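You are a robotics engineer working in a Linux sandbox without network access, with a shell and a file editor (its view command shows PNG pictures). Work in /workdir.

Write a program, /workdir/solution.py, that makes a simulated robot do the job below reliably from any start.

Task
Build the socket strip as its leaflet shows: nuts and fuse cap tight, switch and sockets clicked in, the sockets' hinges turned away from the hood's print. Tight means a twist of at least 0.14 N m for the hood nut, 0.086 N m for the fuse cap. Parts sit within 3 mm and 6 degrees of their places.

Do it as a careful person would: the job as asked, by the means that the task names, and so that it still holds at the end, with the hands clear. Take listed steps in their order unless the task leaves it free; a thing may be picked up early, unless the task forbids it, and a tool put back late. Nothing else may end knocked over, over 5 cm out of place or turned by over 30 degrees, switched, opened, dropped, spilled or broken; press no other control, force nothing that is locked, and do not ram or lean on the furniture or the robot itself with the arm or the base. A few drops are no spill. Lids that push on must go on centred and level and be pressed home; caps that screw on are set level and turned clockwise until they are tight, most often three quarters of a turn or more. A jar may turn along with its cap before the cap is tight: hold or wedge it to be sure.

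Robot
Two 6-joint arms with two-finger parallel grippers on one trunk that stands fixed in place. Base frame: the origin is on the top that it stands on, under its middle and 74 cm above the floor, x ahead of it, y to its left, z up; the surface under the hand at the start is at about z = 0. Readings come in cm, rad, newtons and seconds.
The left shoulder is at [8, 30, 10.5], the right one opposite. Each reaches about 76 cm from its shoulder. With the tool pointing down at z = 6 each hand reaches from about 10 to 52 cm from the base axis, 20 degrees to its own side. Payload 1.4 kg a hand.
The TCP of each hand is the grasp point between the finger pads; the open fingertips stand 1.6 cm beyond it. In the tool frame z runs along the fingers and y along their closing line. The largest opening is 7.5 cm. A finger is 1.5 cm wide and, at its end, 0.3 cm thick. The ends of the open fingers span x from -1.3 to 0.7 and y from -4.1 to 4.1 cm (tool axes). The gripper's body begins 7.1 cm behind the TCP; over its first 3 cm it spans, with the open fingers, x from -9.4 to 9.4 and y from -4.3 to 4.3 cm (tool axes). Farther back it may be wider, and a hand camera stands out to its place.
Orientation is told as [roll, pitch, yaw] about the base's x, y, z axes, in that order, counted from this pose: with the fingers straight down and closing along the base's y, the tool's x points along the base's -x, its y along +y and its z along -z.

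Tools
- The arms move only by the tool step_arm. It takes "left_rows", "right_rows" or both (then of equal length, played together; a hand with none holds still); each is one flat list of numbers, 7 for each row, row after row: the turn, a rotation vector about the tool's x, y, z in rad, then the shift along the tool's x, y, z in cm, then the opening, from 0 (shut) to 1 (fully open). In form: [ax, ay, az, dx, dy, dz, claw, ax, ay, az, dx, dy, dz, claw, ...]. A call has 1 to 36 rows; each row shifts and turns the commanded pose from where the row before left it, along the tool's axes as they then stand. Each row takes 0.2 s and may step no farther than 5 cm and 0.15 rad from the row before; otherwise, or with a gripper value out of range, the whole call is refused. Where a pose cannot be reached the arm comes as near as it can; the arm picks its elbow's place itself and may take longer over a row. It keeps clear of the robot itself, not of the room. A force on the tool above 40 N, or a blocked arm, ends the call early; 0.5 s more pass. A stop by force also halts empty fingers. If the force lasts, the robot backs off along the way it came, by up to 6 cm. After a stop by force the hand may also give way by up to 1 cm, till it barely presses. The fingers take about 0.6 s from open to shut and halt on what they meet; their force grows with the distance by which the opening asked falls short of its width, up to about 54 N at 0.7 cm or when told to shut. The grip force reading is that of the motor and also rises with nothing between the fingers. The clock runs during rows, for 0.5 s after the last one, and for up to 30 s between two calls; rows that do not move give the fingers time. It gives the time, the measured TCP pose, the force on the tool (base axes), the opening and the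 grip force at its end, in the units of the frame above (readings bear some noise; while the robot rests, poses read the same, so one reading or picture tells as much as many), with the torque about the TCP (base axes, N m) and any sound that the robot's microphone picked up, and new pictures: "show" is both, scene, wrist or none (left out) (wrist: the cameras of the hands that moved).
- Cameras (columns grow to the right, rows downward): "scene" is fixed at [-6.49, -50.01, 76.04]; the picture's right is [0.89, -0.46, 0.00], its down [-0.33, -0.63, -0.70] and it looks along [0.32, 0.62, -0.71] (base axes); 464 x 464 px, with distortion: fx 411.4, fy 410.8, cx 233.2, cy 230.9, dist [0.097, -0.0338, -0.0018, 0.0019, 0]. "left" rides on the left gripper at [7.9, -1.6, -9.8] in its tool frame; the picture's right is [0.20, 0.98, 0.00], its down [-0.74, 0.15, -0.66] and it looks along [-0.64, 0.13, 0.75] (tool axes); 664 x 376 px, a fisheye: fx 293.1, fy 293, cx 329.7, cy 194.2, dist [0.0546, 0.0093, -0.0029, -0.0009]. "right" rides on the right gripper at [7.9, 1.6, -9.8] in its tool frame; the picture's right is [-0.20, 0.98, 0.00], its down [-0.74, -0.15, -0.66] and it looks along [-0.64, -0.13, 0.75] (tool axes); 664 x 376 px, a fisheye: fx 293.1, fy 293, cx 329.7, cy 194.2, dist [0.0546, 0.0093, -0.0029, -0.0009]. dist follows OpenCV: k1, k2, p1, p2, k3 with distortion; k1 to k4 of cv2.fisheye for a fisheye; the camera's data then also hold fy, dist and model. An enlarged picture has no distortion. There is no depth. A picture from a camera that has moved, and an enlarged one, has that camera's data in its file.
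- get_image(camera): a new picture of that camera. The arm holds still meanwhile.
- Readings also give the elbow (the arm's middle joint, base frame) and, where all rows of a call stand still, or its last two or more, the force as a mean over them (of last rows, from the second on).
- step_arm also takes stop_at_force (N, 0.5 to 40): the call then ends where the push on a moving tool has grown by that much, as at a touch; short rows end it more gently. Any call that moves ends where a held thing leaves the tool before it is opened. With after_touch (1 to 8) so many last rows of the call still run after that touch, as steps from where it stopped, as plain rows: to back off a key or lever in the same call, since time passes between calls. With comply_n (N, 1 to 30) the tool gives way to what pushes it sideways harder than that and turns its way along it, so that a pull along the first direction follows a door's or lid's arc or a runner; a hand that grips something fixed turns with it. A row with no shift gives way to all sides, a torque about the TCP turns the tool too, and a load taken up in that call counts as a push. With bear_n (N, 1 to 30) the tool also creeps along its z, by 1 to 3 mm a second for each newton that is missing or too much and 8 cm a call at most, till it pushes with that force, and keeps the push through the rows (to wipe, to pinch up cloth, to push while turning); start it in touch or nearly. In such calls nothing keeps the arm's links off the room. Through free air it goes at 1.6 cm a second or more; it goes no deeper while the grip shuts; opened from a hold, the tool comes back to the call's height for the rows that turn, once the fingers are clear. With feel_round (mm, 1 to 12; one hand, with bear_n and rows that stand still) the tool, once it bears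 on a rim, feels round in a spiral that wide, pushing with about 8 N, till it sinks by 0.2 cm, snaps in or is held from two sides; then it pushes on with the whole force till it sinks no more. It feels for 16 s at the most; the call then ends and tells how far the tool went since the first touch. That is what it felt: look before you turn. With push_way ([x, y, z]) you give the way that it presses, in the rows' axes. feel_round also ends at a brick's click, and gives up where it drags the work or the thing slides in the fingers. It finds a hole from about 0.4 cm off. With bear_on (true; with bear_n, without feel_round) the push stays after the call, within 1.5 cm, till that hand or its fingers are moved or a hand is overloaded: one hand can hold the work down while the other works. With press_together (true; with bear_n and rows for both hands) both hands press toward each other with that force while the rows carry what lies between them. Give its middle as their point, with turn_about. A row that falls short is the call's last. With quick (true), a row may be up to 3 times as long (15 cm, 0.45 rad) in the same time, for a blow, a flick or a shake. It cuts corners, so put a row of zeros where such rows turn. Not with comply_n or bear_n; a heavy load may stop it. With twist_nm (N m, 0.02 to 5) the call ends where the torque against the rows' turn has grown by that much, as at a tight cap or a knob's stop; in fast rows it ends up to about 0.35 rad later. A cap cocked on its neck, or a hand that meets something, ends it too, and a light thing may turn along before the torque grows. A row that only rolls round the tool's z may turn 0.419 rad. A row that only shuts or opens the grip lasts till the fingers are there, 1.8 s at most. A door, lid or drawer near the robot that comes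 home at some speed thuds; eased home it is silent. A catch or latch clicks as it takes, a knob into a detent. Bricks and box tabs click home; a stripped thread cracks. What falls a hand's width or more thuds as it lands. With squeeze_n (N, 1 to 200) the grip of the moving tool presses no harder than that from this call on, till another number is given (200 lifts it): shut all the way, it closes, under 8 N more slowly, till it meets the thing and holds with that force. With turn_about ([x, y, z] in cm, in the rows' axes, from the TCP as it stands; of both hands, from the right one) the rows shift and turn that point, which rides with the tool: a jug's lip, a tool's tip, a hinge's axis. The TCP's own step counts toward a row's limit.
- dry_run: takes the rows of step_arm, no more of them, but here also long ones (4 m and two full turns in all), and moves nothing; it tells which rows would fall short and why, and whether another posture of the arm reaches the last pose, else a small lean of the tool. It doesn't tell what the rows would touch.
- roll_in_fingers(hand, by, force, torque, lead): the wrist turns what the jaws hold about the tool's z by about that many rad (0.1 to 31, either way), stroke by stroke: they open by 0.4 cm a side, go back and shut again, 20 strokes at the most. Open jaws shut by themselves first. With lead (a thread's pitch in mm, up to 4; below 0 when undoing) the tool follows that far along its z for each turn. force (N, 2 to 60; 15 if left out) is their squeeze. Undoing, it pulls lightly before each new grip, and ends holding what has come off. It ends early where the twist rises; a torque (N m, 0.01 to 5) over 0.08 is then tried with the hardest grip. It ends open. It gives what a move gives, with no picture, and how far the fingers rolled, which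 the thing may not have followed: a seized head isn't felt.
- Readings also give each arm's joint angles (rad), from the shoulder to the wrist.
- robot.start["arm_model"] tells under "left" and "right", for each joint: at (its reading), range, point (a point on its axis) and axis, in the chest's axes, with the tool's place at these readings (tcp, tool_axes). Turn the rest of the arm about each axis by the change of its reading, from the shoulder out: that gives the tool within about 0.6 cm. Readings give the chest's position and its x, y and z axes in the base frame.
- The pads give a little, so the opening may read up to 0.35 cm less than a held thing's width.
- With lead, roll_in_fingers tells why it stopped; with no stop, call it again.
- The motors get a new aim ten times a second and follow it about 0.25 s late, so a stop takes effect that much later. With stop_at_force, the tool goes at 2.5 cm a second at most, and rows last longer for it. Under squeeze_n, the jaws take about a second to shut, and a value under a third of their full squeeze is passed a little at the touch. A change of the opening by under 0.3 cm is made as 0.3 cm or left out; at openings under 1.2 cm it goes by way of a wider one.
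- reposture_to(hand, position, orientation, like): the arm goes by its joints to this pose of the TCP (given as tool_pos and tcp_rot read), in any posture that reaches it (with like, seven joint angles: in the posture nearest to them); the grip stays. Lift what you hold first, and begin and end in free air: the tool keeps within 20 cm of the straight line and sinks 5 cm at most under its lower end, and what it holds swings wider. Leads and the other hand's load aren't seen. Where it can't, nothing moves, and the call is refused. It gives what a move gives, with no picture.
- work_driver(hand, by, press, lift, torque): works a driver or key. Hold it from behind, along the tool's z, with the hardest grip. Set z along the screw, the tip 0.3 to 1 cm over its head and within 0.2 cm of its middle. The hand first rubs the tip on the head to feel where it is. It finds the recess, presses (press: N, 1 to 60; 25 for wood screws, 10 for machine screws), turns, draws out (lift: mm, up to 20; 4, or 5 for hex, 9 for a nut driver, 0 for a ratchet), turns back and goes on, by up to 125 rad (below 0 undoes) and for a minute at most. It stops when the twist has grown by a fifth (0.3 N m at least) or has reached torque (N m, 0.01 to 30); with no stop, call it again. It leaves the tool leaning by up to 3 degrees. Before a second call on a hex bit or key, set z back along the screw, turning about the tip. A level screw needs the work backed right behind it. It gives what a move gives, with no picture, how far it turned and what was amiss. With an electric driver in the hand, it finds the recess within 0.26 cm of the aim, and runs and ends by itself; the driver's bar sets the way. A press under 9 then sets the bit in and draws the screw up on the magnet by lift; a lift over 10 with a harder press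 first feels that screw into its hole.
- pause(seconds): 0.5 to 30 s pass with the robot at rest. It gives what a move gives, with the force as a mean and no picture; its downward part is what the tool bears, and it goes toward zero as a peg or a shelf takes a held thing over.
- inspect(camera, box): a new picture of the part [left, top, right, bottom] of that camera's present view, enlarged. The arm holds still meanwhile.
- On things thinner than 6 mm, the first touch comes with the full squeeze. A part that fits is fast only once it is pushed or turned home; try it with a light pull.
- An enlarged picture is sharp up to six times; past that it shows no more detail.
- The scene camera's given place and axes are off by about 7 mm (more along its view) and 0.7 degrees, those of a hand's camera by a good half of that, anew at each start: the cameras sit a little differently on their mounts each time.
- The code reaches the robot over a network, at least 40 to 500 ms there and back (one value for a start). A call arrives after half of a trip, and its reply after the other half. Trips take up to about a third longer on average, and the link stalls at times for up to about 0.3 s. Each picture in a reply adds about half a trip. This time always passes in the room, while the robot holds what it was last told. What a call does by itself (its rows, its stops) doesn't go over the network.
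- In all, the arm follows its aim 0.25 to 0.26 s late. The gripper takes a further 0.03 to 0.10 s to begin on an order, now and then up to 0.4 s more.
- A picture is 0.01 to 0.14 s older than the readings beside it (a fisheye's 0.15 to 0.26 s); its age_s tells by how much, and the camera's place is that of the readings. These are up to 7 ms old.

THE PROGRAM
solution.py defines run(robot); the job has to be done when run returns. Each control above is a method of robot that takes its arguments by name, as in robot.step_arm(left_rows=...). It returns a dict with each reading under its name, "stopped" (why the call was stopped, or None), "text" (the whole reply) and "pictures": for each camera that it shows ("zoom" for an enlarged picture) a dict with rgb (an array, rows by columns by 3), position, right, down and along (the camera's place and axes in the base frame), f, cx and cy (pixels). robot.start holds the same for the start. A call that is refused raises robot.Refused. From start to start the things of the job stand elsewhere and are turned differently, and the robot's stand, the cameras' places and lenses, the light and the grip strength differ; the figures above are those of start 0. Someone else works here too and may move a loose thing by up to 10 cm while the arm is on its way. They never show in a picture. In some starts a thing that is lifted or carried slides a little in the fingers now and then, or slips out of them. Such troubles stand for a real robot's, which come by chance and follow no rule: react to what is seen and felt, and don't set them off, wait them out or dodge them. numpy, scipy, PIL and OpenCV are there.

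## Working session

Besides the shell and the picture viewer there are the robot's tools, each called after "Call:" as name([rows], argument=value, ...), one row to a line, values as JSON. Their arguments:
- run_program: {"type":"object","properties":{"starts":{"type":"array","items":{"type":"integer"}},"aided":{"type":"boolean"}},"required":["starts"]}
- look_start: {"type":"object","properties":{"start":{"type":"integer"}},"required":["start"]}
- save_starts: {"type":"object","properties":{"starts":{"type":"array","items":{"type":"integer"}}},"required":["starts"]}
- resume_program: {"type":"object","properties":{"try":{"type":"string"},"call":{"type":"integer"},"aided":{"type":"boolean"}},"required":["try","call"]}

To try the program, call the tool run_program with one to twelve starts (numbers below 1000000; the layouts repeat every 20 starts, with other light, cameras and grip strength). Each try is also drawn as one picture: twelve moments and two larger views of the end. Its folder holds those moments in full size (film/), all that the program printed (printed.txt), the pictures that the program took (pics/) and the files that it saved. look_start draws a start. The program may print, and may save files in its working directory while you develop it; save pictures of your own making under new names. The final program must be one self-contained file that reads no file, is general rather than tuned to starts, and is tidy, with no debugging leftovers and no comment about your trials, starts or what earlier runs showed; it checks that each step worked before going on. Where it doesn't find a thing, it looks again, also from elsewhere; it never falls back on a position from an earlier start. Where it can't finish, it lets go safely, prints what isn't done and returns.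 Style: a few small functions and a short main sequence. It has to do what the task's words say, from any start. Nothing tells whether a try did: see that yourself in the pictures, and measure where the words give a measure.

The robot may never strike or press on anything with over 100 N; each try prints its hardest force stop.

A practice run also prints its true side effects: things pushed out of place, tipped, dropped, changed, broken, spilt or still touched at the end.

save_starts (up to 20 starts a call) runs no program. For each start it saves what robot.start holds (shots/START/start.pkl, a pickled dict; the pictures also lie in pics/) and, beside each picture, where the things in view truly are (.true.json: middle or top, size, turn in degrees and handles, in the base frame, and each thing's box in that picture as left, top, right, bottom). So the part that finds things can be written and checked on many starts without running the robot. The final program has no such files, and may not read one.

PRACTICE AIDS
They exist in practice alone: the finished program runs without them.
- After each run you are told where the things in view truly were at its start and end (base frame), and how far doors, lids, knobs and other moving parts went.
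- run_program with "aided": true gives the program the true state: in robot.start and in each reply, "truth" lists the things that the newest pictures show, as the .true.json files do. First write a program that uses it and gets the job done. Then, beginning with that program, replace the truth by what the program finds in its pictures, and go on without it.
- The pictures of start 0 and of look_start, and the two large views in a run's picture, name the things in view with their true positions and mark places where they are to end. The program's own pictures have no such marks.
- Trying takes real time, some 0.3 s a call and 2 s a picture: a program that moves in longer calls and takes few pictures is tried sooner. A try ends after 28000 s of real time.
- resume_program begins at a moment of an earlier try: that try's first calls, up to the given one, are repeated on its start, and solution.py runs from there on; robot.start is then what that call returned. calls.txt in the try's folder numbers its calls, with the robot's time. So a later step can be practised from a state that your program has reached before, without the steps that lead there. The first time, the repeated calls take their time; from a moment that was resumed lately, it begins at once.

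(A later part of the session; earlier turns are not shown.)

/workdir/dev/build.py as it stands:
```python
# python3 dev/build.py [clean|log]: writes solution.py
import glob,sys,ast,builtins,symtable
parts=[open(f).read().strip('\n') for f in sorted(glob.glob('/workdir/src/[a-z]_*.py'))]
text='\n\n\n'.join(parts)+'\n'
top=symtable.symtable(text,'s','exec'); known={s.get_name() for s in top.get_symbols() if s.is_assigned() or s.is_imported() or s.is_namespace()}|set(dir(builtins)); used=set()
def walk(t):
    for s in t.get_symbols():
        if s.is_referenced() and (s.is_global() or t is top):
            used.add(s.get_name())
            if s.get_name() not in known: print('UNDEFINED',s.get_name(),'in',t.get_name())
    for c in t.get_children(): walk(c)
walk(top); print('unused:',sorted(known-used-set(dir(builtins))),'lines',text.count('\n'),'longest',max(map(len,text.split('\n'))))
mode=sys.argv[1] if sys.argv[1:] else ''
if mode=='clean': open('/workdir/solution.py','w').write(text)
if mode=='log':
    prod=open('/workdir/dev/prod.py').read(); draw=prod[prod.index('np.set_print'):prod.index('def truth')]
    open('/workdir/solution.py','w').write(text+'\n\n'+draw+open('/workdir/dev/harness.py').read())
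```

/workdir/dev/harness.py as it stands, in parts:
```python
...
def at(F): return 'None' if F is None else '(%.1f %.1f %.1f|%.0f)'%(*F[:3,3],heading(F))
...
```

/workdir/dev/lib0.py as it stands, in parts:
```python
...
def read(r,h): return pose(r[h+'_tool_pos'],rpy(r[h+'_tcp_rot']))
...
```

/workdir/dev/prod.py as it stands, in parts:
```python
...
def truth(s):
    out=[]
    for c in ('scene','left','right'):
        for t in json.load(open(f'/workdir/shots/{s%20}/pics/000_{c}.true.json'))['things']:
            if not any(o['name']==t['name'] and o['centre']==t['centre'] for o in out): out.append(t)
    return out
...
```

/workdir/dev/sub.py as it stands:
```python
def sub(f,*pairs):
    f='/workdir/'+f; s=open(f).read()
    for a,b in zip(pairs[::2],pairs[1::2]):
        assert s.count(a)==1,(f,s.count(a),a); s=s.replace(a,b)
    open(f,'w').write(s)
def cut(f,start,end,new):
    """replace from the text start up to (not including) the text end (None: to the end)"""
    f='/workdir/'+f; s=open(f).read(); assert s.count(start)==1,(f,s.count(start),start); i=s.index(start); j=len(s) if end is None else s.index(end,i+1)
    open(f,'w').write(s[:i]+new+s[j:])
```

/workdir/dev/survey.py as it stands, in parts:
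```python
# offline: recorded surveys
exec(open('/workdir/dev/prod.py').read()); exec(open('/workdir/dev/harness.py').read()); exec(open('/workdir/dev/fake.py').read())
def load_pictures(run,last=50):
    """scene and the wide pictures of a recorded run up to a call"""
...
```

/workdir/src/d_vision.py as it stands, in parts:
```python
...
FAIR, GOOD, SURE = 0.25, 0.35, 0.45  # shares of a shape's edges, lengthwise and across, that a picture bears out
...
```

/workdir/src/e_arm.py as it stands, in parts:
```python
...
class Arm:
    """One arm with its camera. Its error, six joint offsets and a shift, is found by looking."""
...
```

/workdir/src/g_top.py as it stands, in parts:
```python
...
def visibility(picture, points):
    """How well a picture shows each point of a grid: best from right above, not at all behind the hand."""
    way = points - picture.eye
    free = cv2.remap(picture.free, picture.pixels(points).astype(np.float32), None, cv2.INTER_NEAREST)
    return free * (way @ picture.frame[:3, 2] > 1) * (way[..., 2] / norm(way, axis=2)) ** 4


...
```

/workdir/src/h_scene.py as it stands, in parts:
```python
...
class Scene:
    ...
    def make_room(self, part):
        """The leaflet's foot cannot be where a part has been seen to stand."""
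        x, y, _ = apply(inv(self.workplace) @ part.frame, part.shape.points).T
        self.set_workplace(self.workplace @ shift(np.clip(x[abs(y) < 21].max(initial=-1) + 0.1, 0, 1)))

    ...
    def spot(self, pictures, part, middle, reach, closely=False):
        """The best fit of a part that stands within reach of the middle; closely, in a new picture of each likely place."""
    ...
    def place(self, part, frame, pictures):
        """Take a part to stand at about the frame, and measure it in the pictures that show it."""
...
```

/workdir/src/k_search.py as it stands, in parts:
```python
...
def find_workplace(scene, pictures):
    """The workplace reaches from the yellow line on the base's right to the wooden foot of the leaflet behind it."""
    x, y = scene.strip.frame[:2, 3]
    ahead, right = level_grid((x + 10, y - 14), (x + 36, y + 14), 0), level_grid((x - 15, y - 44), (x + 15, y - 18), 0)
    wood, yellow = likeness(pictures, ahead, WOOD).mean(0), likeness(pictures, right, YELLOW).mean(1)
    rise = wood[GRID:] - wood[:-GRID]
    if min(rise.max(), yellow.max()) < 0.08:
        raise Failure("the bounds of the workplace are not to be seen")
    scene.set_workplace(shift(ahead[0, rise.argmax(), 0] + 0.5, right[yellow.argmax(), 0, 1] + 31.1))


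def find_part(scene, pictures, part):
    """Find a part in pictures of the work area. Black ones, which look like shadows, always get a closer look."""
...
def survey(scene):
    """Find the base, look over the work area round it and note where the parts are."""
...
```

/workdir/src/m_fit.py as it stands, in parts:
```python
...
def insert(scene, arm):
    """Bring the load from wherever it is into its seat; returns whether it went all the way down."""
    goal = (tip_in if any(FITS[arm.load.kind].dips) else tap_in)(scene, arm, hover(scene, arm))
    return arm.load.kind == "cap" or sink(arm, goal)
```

Call:
run_program(starts=[200,201,204,205,207,208,212,219], aided=true)

```text
start 200: the program crashed; ended at 74 s after 52 calls; force stops 0; side effects: none; picture: runs/037_start200/film.png
truly, at the start (base frame, cm): strip base middle [31.3, 8.7, 2.9], turned -88.0 degrees; brown bus bar middle [21.2, 31.3, 0.7], turned 8.0 degrees; green bus bar middle [26.9, 41.9, 0.7], turned 155.0 degrees; blue bus bar middle [12.4, -0.3, 0.7], turned -77.0 degrees; terminal block middle [38.3, 40.4, 0.8], turned 26.0 degrees; strip gland middle [19.3, -2.5, 1.2], turned -101.0 degrees; strip hood middle [40.9, 8.1, 1.9], turned -93.0 degrees; cartridge fuse middle [34.1, 32.5, 2.0], turned -70.0 degrees; hood nut middle [15.8, -17.5, 0.6], turned 98.0 degrees; hood nut middle [18.2, 16.7, 0.6], turned -29.0 degrees; snap-in socket middle [21.5, -16.2, 1.8], turned 88.0 degrees; snap-in socket middle [31.3, -14.9, 1.8], turned 122.0 degrees; snap-in socket middle [39.4, -18.5, 1.8], turned -104.0 degrees; rocker switch middle [40.7, 29.2, 1.4], turned -117.0 degrees; fuse cap middle [19.3, -8.6, 0.8], turned -79.0 degrees; rail nut middle [40.3, -30.5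, 0.9], turned -90.0 degrees
truly, at the end (base frame, cm): strip base middle [31.3, 8.7, 2.9], turned -88.0 degrees; brown bus bar middle [21.2, 31.3, 0.7], turned 8.0 degrees; green bus bar middle [26.9, 41.9, 0.7], turned 155.0 degrees; blue bus bar middle [12.4, -0.3, 0.7], turned -77.0 degrees; terminal block middle [38.3, 40.4, 0.8], turned 26.0 degrees; strip gland middle [19.3, -2.5, 1.2], turned -101.0 degrees; strip hood middle [40.9, 8.1, 1.9], turned -93.0 degrees; cartridge fuse middle [34.1, 32.5, 2.0], turned -70.0 degrees; hood nut middle [18.2, 16.7, 0.6], turned -29.0 degrees; snap-in socket middle [21.5, -16.2, 1.8], turned 88.0 degrees; snap-in socket middle [31.3, -14.9, 1.8], turned 122.0 degrees; snap-in socket middle [39.4, -18.5, 1.8], turned -104.0 degrees; rocker switch middle [40.7, 29.2, 1.4], turned -117.0 degrees; fuse cap middle [19.3, -8.6, 0.8], turned -79.0 degrees; scrap tray middle [22.8, 52.0, 1.8], turned -90.0 degrees; mounting rail middle [29.8, -37.0, 0.4], turned 0.0 degrees
truly, parts that move: socket lid turns from 0 (shut) to 115 (open) degrees: -0 at the start, -0 to -0 on the way, -0 at the end
Traceback (most recent call last):
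  File "solution.py", line 2095, in run
    try: _run(Tap(robot))
         ~~~~^^^^^^^^^^^^
  File "solution.py", line 1919, in run
    survey(scene)
    ~~~~~~^^^^^^^
  File "solution.py", line 1390, in survey
    find_part(scene, pictures, part)
    ~~~~~~~~~^^^^^^^^^^^^^^^^^^^^^^^
  File "solution.py", line 1369, in find_part
    frames = [fit.frame] * (fit.quality > FAIR)
             ~~~~~~~~~~~~^~~~~~~~~~~~~~~~~~~~~~
TypeError: can't multiply sequence by non-int of type 'numpy.bool'

start 201: the program crashed; ended at 66 s after 50 calls; force stops 0; side effects: none; picture: runs/037_start201/film.png
truly, at the start (base frame, cm): strip base middle [33.9, 15.4, 2.9], turned -88.0 degrees; brown bus bar middle [21.5, 36.0, 0.7], turned 18.0 degrees; green bus bar middle [49.4, 41.6, 0.7], turned 160.0 degrees; blue bus bar middle [29.7, 41.6, 0.7], turned -176.0 degrees; terminal block middle [24.0, 21.5, 0.8], turned 105.0 degrees; strip gland middle [21.6, 5.7, 1.2], turned 4.0 degrees; strip hood middle [43.3, 11.5, 1.9], turned -90.0 degrees; cartridge fuse middle [52.4, 21.5, 2.0], turned -77.0 degrees; hood nut middle [10.4, 2.7, 0.6], turned -179.0 degrees; hood nut middle [15.5, 17.1, 0.6], turned 116.0 degrees; snap-in socket middle [41.2, -11.9, 1.8], turned 130.0 degrees; snap-in socket middle [27.1, -16.4, 1.8], turned -16.0 degrees; snap-in socket middle [50.6, 14.0, 1.8], turned 14.0 degrees; rocker switch middle [30.5, -9.0, 1.4], turned 12.0 degrees; fuse cap middle [51.7, -5.8, 0.8], turned -51.0 degrees; rail nut middle [40.3, -30.5, 0.9], turned -90.0 degrees
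truly, at the end (base frame, cm): strip base middle [33.9, 15.4, 2.9], turned -88.0 degrees; brown bus bar middle [21.5, 36.0, 0.7], turned 18.0 degrees; green bus bar middle [49.4, 41.6, 0.7], turned 160.0 degrees; blue bus bar middle [29.7, 41.6, 0.7], turned -176.0 degrees; terminal block middle [24.0, 21.5, 0.8], turned 105.0 degrees; strip gland middle [21.6, 5.7, 1.2], turned 4.0 degrees; strip hood middle [43.3, 11.5, 1.9], turned -90.0 degrees; cartridge fuse middle [52.4, 21.5, 2.0], turned -77.0 degrees; hood nut middle [10.4, 2.7, 0.6], turned -179.0 degrees; hood nut middle [15.5, 17.1, 0.6], turned 116.0 degrees; snap-in socket middle [41.2, -11.9, 1.8], turned 130.0 degrees; snap-in socket middle [27.1, -16.4, 1.8], turned -16.0 degrees; snap-in socket middle [50.6, 14.0, 1.8], turned 14.0 degrees; rocker switch middle [30.5, -9.0, 1.4], turned 12.0 degrees; fuse cap middle [51.7, -5.8, 0.8], turned -51.0 degrees; scrap tray middle [22.8, 52.0, 1.8], turned -90.0 degrees
truly, parts that move: socket lid turns from 0 (shut) to 115 (open) degrees: -0 at the start, -0 to -0 on the way, -0 at the end
Traceback (most recent call last):
  File "solution.py", line 2095, in run
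    try: _run(Tap(robot))
         ~~~~^^^^^^^^^^^^
  File "solution.py", line 1919, in run
    survey(scene)
    ~~~~~~^^^^^^^
  File "solution.py", line 1390, in survey
    find_part(scene, pictures, part)
    ~~~~~~~~~^^^^^^^^^^^^^^^^^^^^^^^
  File "solution.py", line 1369, in find_part
    frames = [fit.frame] * (fit.quality > FAIR)
             ~~~~~~~~~~~~^~~~~~~~~~~~~~~~~~~~~~
TypeError: can't multiply sequence by non-int of type 'numpy.bool'

start 204: the program crashed; ended at 82 s after 52 calls; force stops 0; side effects: none; picture: runs/037_start204/film.png
truly, at the start (base frame, cm): strip base middle [31.8, 21.9, 2.9], turned -103.0 degrees; brown bus bar middle [28.2, 44.5, 0.7], turned -4.0 degrees; green bus bar middle [53.3, 39.6, 0.7], turned -93.0 degrees; blue bus bar middle [28.6, 40.4, 0.7], turned 1.0 degrees; terminal block middle [52.4, 25.7, 0.8], turned -65.0 degrees; strip gland middle [48.0, 43.9, 1.2], turned -70.0 degrees; strip hood middle [44.7, 21.4, 1.9], turned -89.0 degrees; cartridge fuse middle [41.0, 44.7, 2.0], turned -91.0 degrees; hood nut middle [19.3, -7.3, 0.6], turned -107.0 degrees; hood nut middle [49.8, 1.3, 0.6], turned 76.0 degrees; snap-in socket middle [15.8, 3.5, 1.8], turned 177.0 degrees; snap-in socket middle [40.1, -8.3, 1.8], turned 71.0 degrees; rocker switch middle [10.0, 43.6, 1.4], turned -172.0 degrees; fuse cap middle [53.6, 12.9, 0.8], turned -38.0 degrees; rail nut middle [40.3, -20.5, 0.9], turned -90.0 degrees; cover nut middle [46.3, -23.5, 0.7], turned -90.0 degrees
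truly, at the end (base frame, cm): strip base middle [31.8, 21.9, 2.9], turned -103.0 degrees; brown bus bar middle [28.2, 44.5, 0.7], turned -4.0 degrees; green bus bar middle [53.3, 39.6, 0.7], turned -93.0 degrees; blue bus bar middle [28.6, 40.4, 0.7], turned 1.0 degrees; terminal block middle [52.4, 25.7, 0.8], turned -65.0 degrees; strip gland middle [48.0, 43.9, 1.2], turned -70.0 degrees; strip hood middle [44.7, 21.4, 1.9], turned -89.0 degrees; cartridge fuse middle [41.0, 44.7, 2.0], turned -91.0 degrees; hood nut middle [49.8, 1.3, 0.6], turned 76.0 degrees; snap-in socket middle [24.6, 0.0, 1.8], turned 76.0 degrees; snap-in socket middle [15.8, 3.5, 1.8], turned 177.0 degrees; snap-in socket middle [40.1, -8.3, 1.8], turned 71.0 degrees; rocker switch middle [10.0, 43.6, 1.4], turned -172.0 degrees; fuse cap middle [53.6, 12.9, 0.8], turned -38.0 degrees; scrap tray middle [22.8, 62.0, 1.8], turned -90.0 degrees; mounting rail middle [29.8, -27.0, 0.4], turned 0.0 degrees
truly, parts that move: socket lid turns from 0 (shut) to 115 (open) degrees: -0 at the start, -0 to -0 on the way, -0 at the end
Traceback (most recent call last):
  File "solution.py", line 2095, in run
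    try: _run(Tap(robot))
         ~~~~^^^^^^^^^^^^
  File "solution.py", line 1919, in run
    survey(scene)
    ~~~~~~^^^^^^^
  File "solution.py", line 1390, in survey
    find_part(scene, pictures, part)
    ~~~~~~~~~^^^^^^^^^^^^^^^^^^^^^^^
  File "solution.py", line 1369, in find_part
    frames = [fit.frame] * (fit.quality > FAIR)
             ~~~~~~~~~~~~^~~~~~~~~~~~~~~~~~~~~~
TypeError: can't multiply sequence by non-int of type 'numpy.bool'

start 205: the program crashed; ended at 78 s after 52 calls; force stops 0; side effects: none; picture: runs/037_start205/film.png
truly, at the start (base frame, cm): strip base middle [32.6, 12.3, 2.9], turned -96.0 degrees; brown bus bar middle [27.4, 35.1, 0.7], turned 22.0 degrees; green bus bar middle [53.5, 37.8, 0.7], turned 92.0 degrees; blue bus bar middle [53.5, 13.2, 0.7], turned 91.0 degrees; terminal block middle [28.9, 43.2, 0.8], turned 63.0 degrees; strip gland middle [18.1, 7.3, 1.2], turned 61.0 degrees; strip hood middle [45.3, 10.7, 1.9], turned -86.0 degrees; cartridge fuse middle [46.2, 30.8, 2.0], turned -85.0 degrees; hood nut middle [22.5, -17.4, 0.6], turned 30.0 degrees; hood nut middle [24.1, 14.3, 0.6], turned 106.0 degrees; snap-in socket middle [12.8, -8.2, 1.8], turned 77.0 degrees; snap-in socket middle [51.4, -14.7, 1.8], turned -39.0 degrees; snap-in socket middle [33.3, -13.9, 1.8], turned 74.0 degrees; rocker switch middle [26.4, -11.8, 1.4], turned 78.0 degrees; fuse cap middle [19.1, 21.7, 0.8], turned 51.0 degrees; rail nut middle [40.3, -30.5, 0.9], turned -90.0 degrees
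truly, at the end (base frame, cm): strip base middle [32.6, 12.3, 2.9], turned -96.0 degrees; brown bus bar middle [27.4, 35.1, 0.7], turned 22.0 degrees; green bus bar middle [53.5, 37.8, 0.7], turned 92.0 degrees; blue bus bar middle [53.5, 13.2, 0.7], turned 91.0 degrees; terminal block middle [28.9, 43.2, 0.8], turned 63.0 degrees; strip gland middle [18.1, 7.3, 1.2], turned 61.0 degrees; strip hood middle [45.3, 10.7, 1.9], turned -86.0 degrees; cartridge fuse middle [46.2, 30.8, 2.0], turned -85.0 degrees; hood nut middle [22.5, -17.4, 0.6], turned 30.0 degrees; hood nut middle [24.1, 14.3, 0.6], turned 106.0 degrees; snap-in socket middle [12.8, -8.2, 1.8], turned 77.0 degrees; snap-in socket middle [51.4, -14.7, 1.8], turned -39.0 degrees; snap-in socket middle [33.3, -13.9, 1.8], turned 74.0 degrees; rocker switch middle [26.4, -11.8, 1.4], turned 78.0 degrees; fuse cap middle [19.1, 21.7, 0.8], turned 51.0 degrees; scrap tray middle [22.8, 52.0, 1.8], turned -90.0 degrees
truly, parts that move: socket lid turns from 0 (shut) to 115 (open) degrees: -0 at the start, -0 to -0 on the way, -0 at the end
Traceback (most recent call last):
  File "solution.py", line 2095, in run
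    try: _run(Tap(robot))
         ~~~~^^^^^^^^^^^^
  File "solution.py", line 1919, in run
    survey(scene)
    ~~~~~~^^^^^^^
  File "solution.py", line 1390, in survey
    find_part(scene, pictures, part)
    ~~~~~~~~~^^^^^^^^^^^^^^^^^^^^^^^
  File "solution.py", line 1369, in find_part
    frames = [fit.frame] * (fit.quality > FAIR)
             ~~~~~~~~~~~~^~~~~~~~~~~~~~~~~~~~~~
TypeError: can't multiply sequence by non-int of type 'numpy.bool'

start 207: the program crashed; ended at 69 s after 52 calls; force stops 0; side effects: none; picture: runs/037_start207/film.png
truly, at the start (base frame, cm): strip base middle [32.5, 13.1, 2.9], turned -96.0 degrees; brown bus bar middle [36.0, 41.4, 0.7], turned -119.0 degrees; green bus bar middle [49.3, 40.1, 0.7], turned 13.0 degrees; blue bus bar middle [21.2, 34.0, 0.7], turned 13.0 degrees; terminal block middle [13.4, -5.4, 0.8], turned -16.0 degrees; strip gland middle [22.5, 19.8, 1.2], turned 58.0 degrees; strip hood middle [44.2, 10.9, 1.9], turned -89.0 degrees; cartridge fuse middle [44.4, 30.7, 2.0], turned -100.0 degrees; hood nut middle [18.1, 3.5, 0.6], turned 54.0 degrees; hood nut middle [20.0, 12.6, 0.6], turned 119.0 degrees; snap-in socket middle [38.8, -9.7, 1.8], turned -167.0 degrees; snap-in socket middle [53.1, -17.9, 1.8], turned 68.0 degrees; snap-in socket middle [1.8, -11.6, 1.8], turned -110.0 degrees; rocker switch middle [16.4, -13.0, 1.4], turned 53.0 degrees; fuse cap middle [47.4, -11.4, 0.8], turned -54.0 degrees; rail nut middle [40.3, -30.5, 0.9], turned -90.0 degrees
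truly, at the end (base frame, cm): strip base middle [32.5, 13.1, 2.9], turned -96.0 degrees; brown bus bar middle [36.0, 41.4, 0.7], turned -119.0 degrees; green bus bar middle [49.3, 40.1, 0.7], turned 13.0 degrees; blue bus bar middle [21.2, 34.0, 0.7], turned 13.0 degrees; terminal block middle [13.4, -5.4, 0.8], turned -16.0 degrees; strip gland middle [22.5, 19.8, 1.2], turned 58.0 degrees; strip hood middle [44.2, 10.9, 1.9], turned -89.0 degrees; cartridge fuse middle [44.4, 30.7, 2.0], turned -100.0 degrees; hood nut middle [18.1, 3.5, 0.6], turned 54.0 degrees; hood nut middle [20.0, 12.6, 0.6], turned 119.0 degrees; snap-in socket middle [38.8, -9.7, 1.8], turned -167.0 degrees; snap-in socket middle [53.1, -17.9, 1.8], turned 68.0 degrees; snap-in socket middle [1.8, -11.6, 1.8], turned -110.0 degrees; fuse cap middle [47.4, -11.4, 0.8], turned -54.0 degrees; blackened bulb middle [11.3, 65.5, 4.1], turned -90.0 degrees; scrap tray middle [22.8, 52.0, 1.8], turned -90.0 degrees
truly, parts that move: socket lid turns from 0 (shut) to 115 (open) degrees: -0 at the start, -0 to -0 on the way, -0 at the end
Traceback (most recent call last):
  File "solution.py", line 2095, in run
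    try: _run(Tap(robot))
         ~~~~^^^^^^^^^^^^
  File "solution.py", line 1919, in run
    survey(scene)
    ~~~~~~^^^^^^^
  File "solution.py", line 1390, in survey
    find_part(scene, pictures, part)
    ~~~~~~~~~^^^^^^^^^^^^^^^^^^^^^^^
  File "solution.py", line 1369, in find_part
    frames = [fit.frame] * (fit.quality > FAIR)
             ~~~~~~~~~~~~^~~~~~~~~~~~~~~~~~~~~~
TypeError: can't multiply sequence by non-int of type 'numpy.bool'

start 208: the program crashed; ended at 66 s after 49 calls; force stops 0; side effects: none; picture: runs/037_start208/film.png
truly, at the start (base frame, cm): strip base middle [32.8, 29.9, 2.9], turned -90.0 degrees; brown bus bar middle [31.9, 55.6, 0.7], turned 8.0 degrees; green bus bar middle [28.8, 59.5, 0.7], turned 0.0 degrees; blue bus bar middle [23.1, 50.9, 0.7], turned -5.0 degrees; terminal block middle [13.6, 41.9, 0.8], turned 116.0 degrees; strip gland middle [15.5, 26.2, 1.2], turned 17.0 degrees; strip hood middle [47.6, 30.7, 1.9], turned -90.0 degrees; cartridge fuse middle [44.1, 53.2, 2.0], turned -88.0 degrees; hood nut middle [17.5, -0.6, 0.6], turned -118.0 degrees; hood nut middle [45.6, 4.2, 0.6], turned 142.0 degrees; snap-in socket middle [12.7, 8.0, 1.8], turned -140.0 degrees; snap-in socket middle [37.7, 7.0, 1.8], turned -174.0 degrees; snap-in socket middle [21.9, 14.8, 1.8], turned 84.0 degrees; rocker switch middle [37.6, 63.5, 1.4], turned -108.0 degrees; fuse cap middle [17.7, 32.1, 0.8], turned 5.0 degrees; breaker box cover middle [45.2, -34.0, 3.8], turned -90.0 degrees
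truly, at the end (base frame, cm): strip base middle [32.8, 29.9, 2.9], turned -90.0 degrees; brown bus bar middle [31.9, 55.6, 0.7], turned 8.0 degrees; green bus bar middle [28.8, 59.5, 0.7], turned 0.0 degrees; blue bus bar middle [23.1, 50.9, 0.7], turned -5.0 degrees; terminal block middle [13.6, 41.9, 0.8], turned 116.0 degrees; strip gland middle [15.5, 26.2, 1.2], turned 17.0 degrees; strip hood middle [47.6, 30.7, 1.9], turned -90.0 degrees; cartridge fuse middle [44.1, 53.2, 2.0], turned -88.0 degrees; hood nut middle [17.5, -0.6, 0.6], turned -118.0 degrees; hood nut middle [45.6, 4.2, 0.6], turned 142.0 degrees; snap-in socket middle [12.7, 8.0, 1.8], turned -140.0 degrees; snap-in socket middle [37.7, 7.0, 1.8], turned -174.0 degrees; snap-in socket middle [21.9, 14.8, 1.8], turned 84.0 degrees; rocker switch middle [37.6, 63.5, 1.4], turned -108.0 degrees; fuse cap middle [17.7, 32.1, 0.8], turned 5.0 degrees; breaker box base middle [27.9, -34.0, 4.0], turned -90.0 degrees
truly, parts that move: socket lid turns from 0 (shut) to 115 (open) degrees: -0 at the start, -0 to -0 on the way, -0 at the end
Traceback (most recent call last):
  File "solution.py", line 2095, in run
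    try: _run(Tap(robot))
         ~~~~^^^^^^^^^^^^
  File "solution.py", line 1919, in run
    survey(scene)
    ~~~~~~^^^^^^^
  File "solution.py", line 1390, in survey
    find_part(scene, pictures, part)
    ~~~~~~~~~^^^^^^^^^^^^^^^^^^^^^^^
  File "solution.py", line 1369, in find_part
    frames = [fit.frame] * (fit.quality > FAIR)
             ~~~~~~~~~~~~^~~~~~~~~~~~~~~~~~~~~~
TypeError: can't multiply sequence by non-int of type 'numpy.bool'

start 212: the program crashed; ended at 56 s after 48 calls; force stops 0; side effects: none; picture: runs/037_start212/film.png
truly, at the start (base frame, cm): strip base middle [31.0, 28.4, 2.9], turned 106.0 degrees; brown bus bar middle [28.8, 55.5, 0.7], turned 0.0 degrees; green bus bar middle [42.6, 60.1, 0.7], turned -6.0 degrees; blue bus bar middle [16.6, 52.7, 0.7], turned -71.0 degrees; terminal block middle [30.3, 50.9, 0.8], turned 32.0 degrees; strip gland middle [9.6, 45.4, 1.2], turned -16.0 degrees; strip hood middle [43.3, 31.5, 1.9], turned -90.0 degrees; cartridge fuse middle [41.6, 51.1, 2.0], turned -104.0 degrees; hood nut middle [53.3, 27.9, 0.6], turned -160.0 degrees; hood nut middle [53.6, 19.1, 0.6], turned -82.0 degrees; snap-in socket middle [17.6, 31.8, 1.8], turned 159.0 degrees; snap-in socket middle [14.0, 20.0, 1.8], turned -178.0 degrees; snap-in socket middle [30.8, 6.8, 1.8], turned -105.0 degrees; rocker switch middle [12.1, 6.5, 1.4], turned -91.0 degrees; fuse cap middle [47.4, 11.9, 0.8], turned 152.0 degrees; breaker box cover middle [45.2, -34.0, 3.8], turned -90.0 degrees
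truly, at the end (base frame, cm): strip base middle [31.0, 28.4, 2.9], turned 106.0 degrees; brown bus bar middle [28.8, 55.5, 0.7], turned 0.0 degrees; green bus bar middle [42.6, 60.1, 0.7], turned -6.0 degrees; blue bus bar middle [16.6, 52.7, 0.7], turned -71.0 degrees; terminal block middle [30.3, 50.9, 0.8], turned 32.0 degrees; strip gland middle [9.6, 45.4, 1.2], turned -16.0 degrees; strip hood middle [43.3, 31.5, 1.9], turned -90.0 degrees; cartridge fuse middle [41.6, 51.1, 2.0], turned -104.0 degrees; hood nut middle [53.3, 27.9, 0.6], turned -160.0 degrees; hood nut middle [53.6, 19.1, 0.6], turned -82.0 degrees; snap-in socket middle [17.6, 31.8, 1.8], turned 159.0 degrees; snap-in socket middle [14.0, 20.0, 1.8], turned -178.0 degrees; snap-in socket middle [30.8, 6.8, 1.8], turned -105.0 degrees; rocker switch middle [12.1, 6.5, 1.4], turned -91.0 degrees; fuse cap middle [47.4, 11.9, 0.8], turned 152.0 degrees; scrap tray middle [22.8, 72.0, 1.8], turned -90.0 degrees
truly, parts that move: socket lid turns from 0 (shut) to 115 (open) degrees: -0 at the start, -0 to -0 on the way, -0 at the end
Traceback (most recent call last):
  File "solution.py", line 2095, in run
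    try: _run(Tap(robot))
         ~~~~^^^^^^^^^^^^
  File "solution.py", line 1919, in run
    survey(scene)
    ~~~~~~^^^^^^^
  File "solution.py", line 1390, in survey
    find_part(scene, pictures, part)
    ~~~~~~~~~^^^^^^^^^^^^^^^^^^^^^^^
  File "solution.py", line 1369, in find_part
    frames = [fit.frame] * (fit.quality > FAIR)
             ~~~~~~~~~~~~^~~~~~~~~~~~~~~~~~~~~~
TypeError: can't multiply sequence by non-int of type 'numpy.bool'

start 219: the program crashed; ended at 88 s after 54 calls; force stops 0; side effects: none; picture: runs/037_start219/film.png
truly, at the start (base frame, cm): strip base middle [26.6, 6.3, 2.9], turned -90.0 degrees; brown bus bar middle [23.1, 30.9, 0.7], turned -3.0 degrees; green bus bar middle [26.0, 35.2, 0.7], turned 0.0 degrees; blue bus bar middle [5.0, 16.2, 0.7], turned 154.0 degrees; terminal block middle [17.3, 0.0, 0.8], turned -137.0 degrees; strip gland middle [45.6, 4.1, 1.2], turned 111.0 degrees; strip hood middle [38.3, 6.5, 1.9], turned -90.0 degrees; cartridge fuse middle [47.4, 27.9, 2.0], turned -73.0 degrees; hood nut middle [14.9, 19.0, 0.6], turned -85.0 degrees; hood nut middle [7.8, -0.6, 0.6], turned -134.0 degrees; snap-in socket middle [18.5, -22.4, 1.8], turned 177.0 degrees; snap-in socket middle [16.2, -13.9, 1.8], turned -93.0 degrees; snap-in socket middle [45.0, -17.8, 1.8], turned 146.0 degrees; rocker switch middle [41.4, 25.6, 1.4], turned 100.0 degrees; fuse cap middle [20.0, 9.5, 0.8], turned -175.0 degrees; rail nut middle [35.3, -29.5, 0.9], turned -90.0 degrees
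truly, at the end (base frame, cm): strip base middle [26.6, 6.3, 2.9], turned -90.0 degrees; brown bus bar middle [23.1, 30.9, 0.7], turned -3.0 degrees; green bus bar middle [26.0, 35.2, 0.7], turned 0.0 degrees; blue bus bar middle [5.0, 16.2, 0.7], turned 154.0 degrees; terminal block middle [17.3, 0.0, 0.8], turned -137.0 degrees; strip gland middle [45.6, 4.1, 1.2], turned 111.0 degrees; strip hood middle [38.3, 6.5, 1.9], turned -90.0 degrees; cartridge fuse middle [47.4, 27.9, 2.0], turned -73.0 degrees; hood nut middle [14.9, 19.0, 0.6], turned -85.0 degrees; hood nut middle [7.8, -0.6, 0.6], turned -134.0 degrees; snap-in socket middle [18.5, -22.4, 1.8], turned 177.0 degrees; snap-in socket middle [16.2, -13.9, 1.8], turned -93.0 degrees; snap-in socket middle [45.0, -17.8, 1.8], turned 146.0 degrees; rocker switch middle [41.4, 25.6, 1.4], turned 100.0 degrees; fuse cap middle [20.0, 9.5, 0.8], turned -175.0 degrees; socket lid middle [16.0, -13.9, 3.5], turned to -0.0 degrees (shut 0.0, open 115.0)
truly, parts that move: socket lid turns from 0 (shut) to 115 (open) degrees: -0 at the start, -0 to -0 on the way, -0 at the end
Traceback (most recent call last):
  File "solution.py", line 2095, in run
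    try: _run(Tap(robot))
         ~~~~^^^^^^^^^^^^
  File "solution.py", line 1919, in run
    survey(scene)
    ~~~~~~^^^^^^^
  File "solution.py", line 1390, in survey
    find_part(scene, pictures, part)
    ~~~~~~~~~^^^^^^^^^^^^^^^^^^^^^^^
  File "solution.py", line 1369, in find_part
    frames = [fit.frame] * (fit.quality > FAIR)
             ~~~~~~~~~~~~^~~~~~~~~~~~~~~~~~~~~~
TypeError: can't multiply sequence by non-int of type 'numpy.bool'
```

```bash
cd /workdir; export OMP_NUM_THREADS=1; python3 - <<'E'
import sys; sys.path.insert(0,'/workdir/dev')
from sub import *
sub('src/k_search.py','frames = [fit.frame] * (fit.quality > FAIR)','frames = [fit.frame] if fit.quality > FAIR else []')
E
cat > /tmp/x.py <<'E'
exec(open('/workdir/dev/survey.py').read())
n=int(sys.argv[1]); scene,pics=load_pictures(f'037_start{n}',99); T=truth(n)
b=[t for t in T if t['name']=='strip base'][0]
fit=scene.spot(pics,scene.strip,np.array(b['centre']),18); scene.place(scene.strip,fit.frame,pics); find_workplace(scene,pics)
cur=[None]
def view(scene,points,earlier=()):
    print('  view',np.mean(points,0).round(1))
    cur[0]=max([p for p in pics if p not in earlier] or pics,key=lambda p:visibility(p,np.array(points,float)[None]).min()); return [cur[0]]
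Arm.picture=lambda s,*a:cur[0]
for part in (part for kind in SEARCH_ORDER for part in scene.parts if part.kind == kind):
    try: find_part(scene,pics,part); scene.make_room(part); print(part.name,at(part.frame),at(scene.workplace))
    except Failure as e: print(e)
E
python3 /tmp/x.py 212 & python3 /tmp/x.py 219 > /tmp/o2; wait; cat /tmp/o2
```

```text
hood (43.6 31.7 0.0|-90) (55.7 31.2 0.0|0)
socket (31.1 6.8 0.0|-105) (55.7 31.2 0.0|0)
socket (17.6 31.9 0.0|158) (55.7 31.2 0.0|0)
socket (14.0 19.9 0.0|-178) (55.7 31.2 0.0|0)
switch (11.9 6.1 0.0|89) (55.7 31.2 0.0|0)
block (30.3 51.2 0.0|-148) (55.7 31.2 0.0|0)
cap (47.7 11.8 0.0|1) (55.7 31.2 0.0|0)
holder (41.4 51.2 0.0|-14) (55.7 31.2 0.0|0)
brown bar (28.5 55.6 0.0|1) (55.7 31.2 0.0|0)
green bar (42.5 60.4 0.0|174) (55.7 31.2 0.0|0)
blue bar (16.5 52.8 0.0|110) (55.7 31.2 0.0|0)
  view [ 9.4 45.4  1.1]
gland (9.8 46.6 0.0|74) (55.7 31.2 0.0|0)
  view [53.8 19.2  1.2]
nut (53.8 19.3 0.0|7) (55.7 31.2 0.0|0)
  view [53.3 28.   0.8]
  view [53.3 28.   0.8]
  view [53.4 27.9  0.9]
  view [52.9 27.8  0.6]
  view [10.3 26.5  0.6]
  view [10.3 33.5  0.6]
  view [10.3 24.1  0.6]
the nut is not to be seen
hood (38.6 6.1 0.0|-90) (50.2 6.5 0.0|0)
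socket (45.3 -17.9 0.0|146) (50.2 6.5 0.0|0)
socket (18.9 -22.3 0.0|177) (50.2 6.5 0.0|0)
socket (16.5 -13.8 0.0|88) (50.2 6.5 0.0|0)
switch (42.2 26.0 0.0|100) (50.2 6.5 0.0|0)
block (17.6 0.3 0.0|-137) (50.2 6.5 0.0|0)
cap (20.4 10.7 0.0|0) (50.2 6.5 0.0|0)
holder (47.1 28.0 0.0|17) (50.2 6.5 0.0|0)
  view [49.7 20.3  0.7]
  view [49.7 11.3  0.7]
  view [49.7 29.3  0.7]
the brown bar is not to be seen
green bar (25.5 35.3 0.0|1) (50.2 6.5 0.0|0)
blue bar (5.2 17.9 0.0|154) (50.2 6.5 0.0|0)
  view [15.5 19.2  1.2]
  view [15.4 19.3  1.2]
  view [45.7  4.3  1.2]
  view [ 8.4 -0.4  1.2]
  view [ 48.7 -13.    1.2]
the gland is not to be seen
  view [15.4 19.7  0.8]
nut (15.4 19.6 0.0|-1) (50.2 6.5 0.0|0)
  view [46.6  4.7  0.6]
  view [45.8  4.7  0.6]
  view [ 8.1 -0.3  0.6]
the nut is not to be seen
```

```bash
cd /workdir; sed -i 's/ahead\[0, rise.argmax(), 0\] + 0.5/ahead[0, rise.argmax(), 0] + 0.2/' src/k_search.py; python3 dev/build.py log; cp src/*.py dev/old/src037
```

```text
unused: ['_', 'run'] lines 1925 longest 130
```

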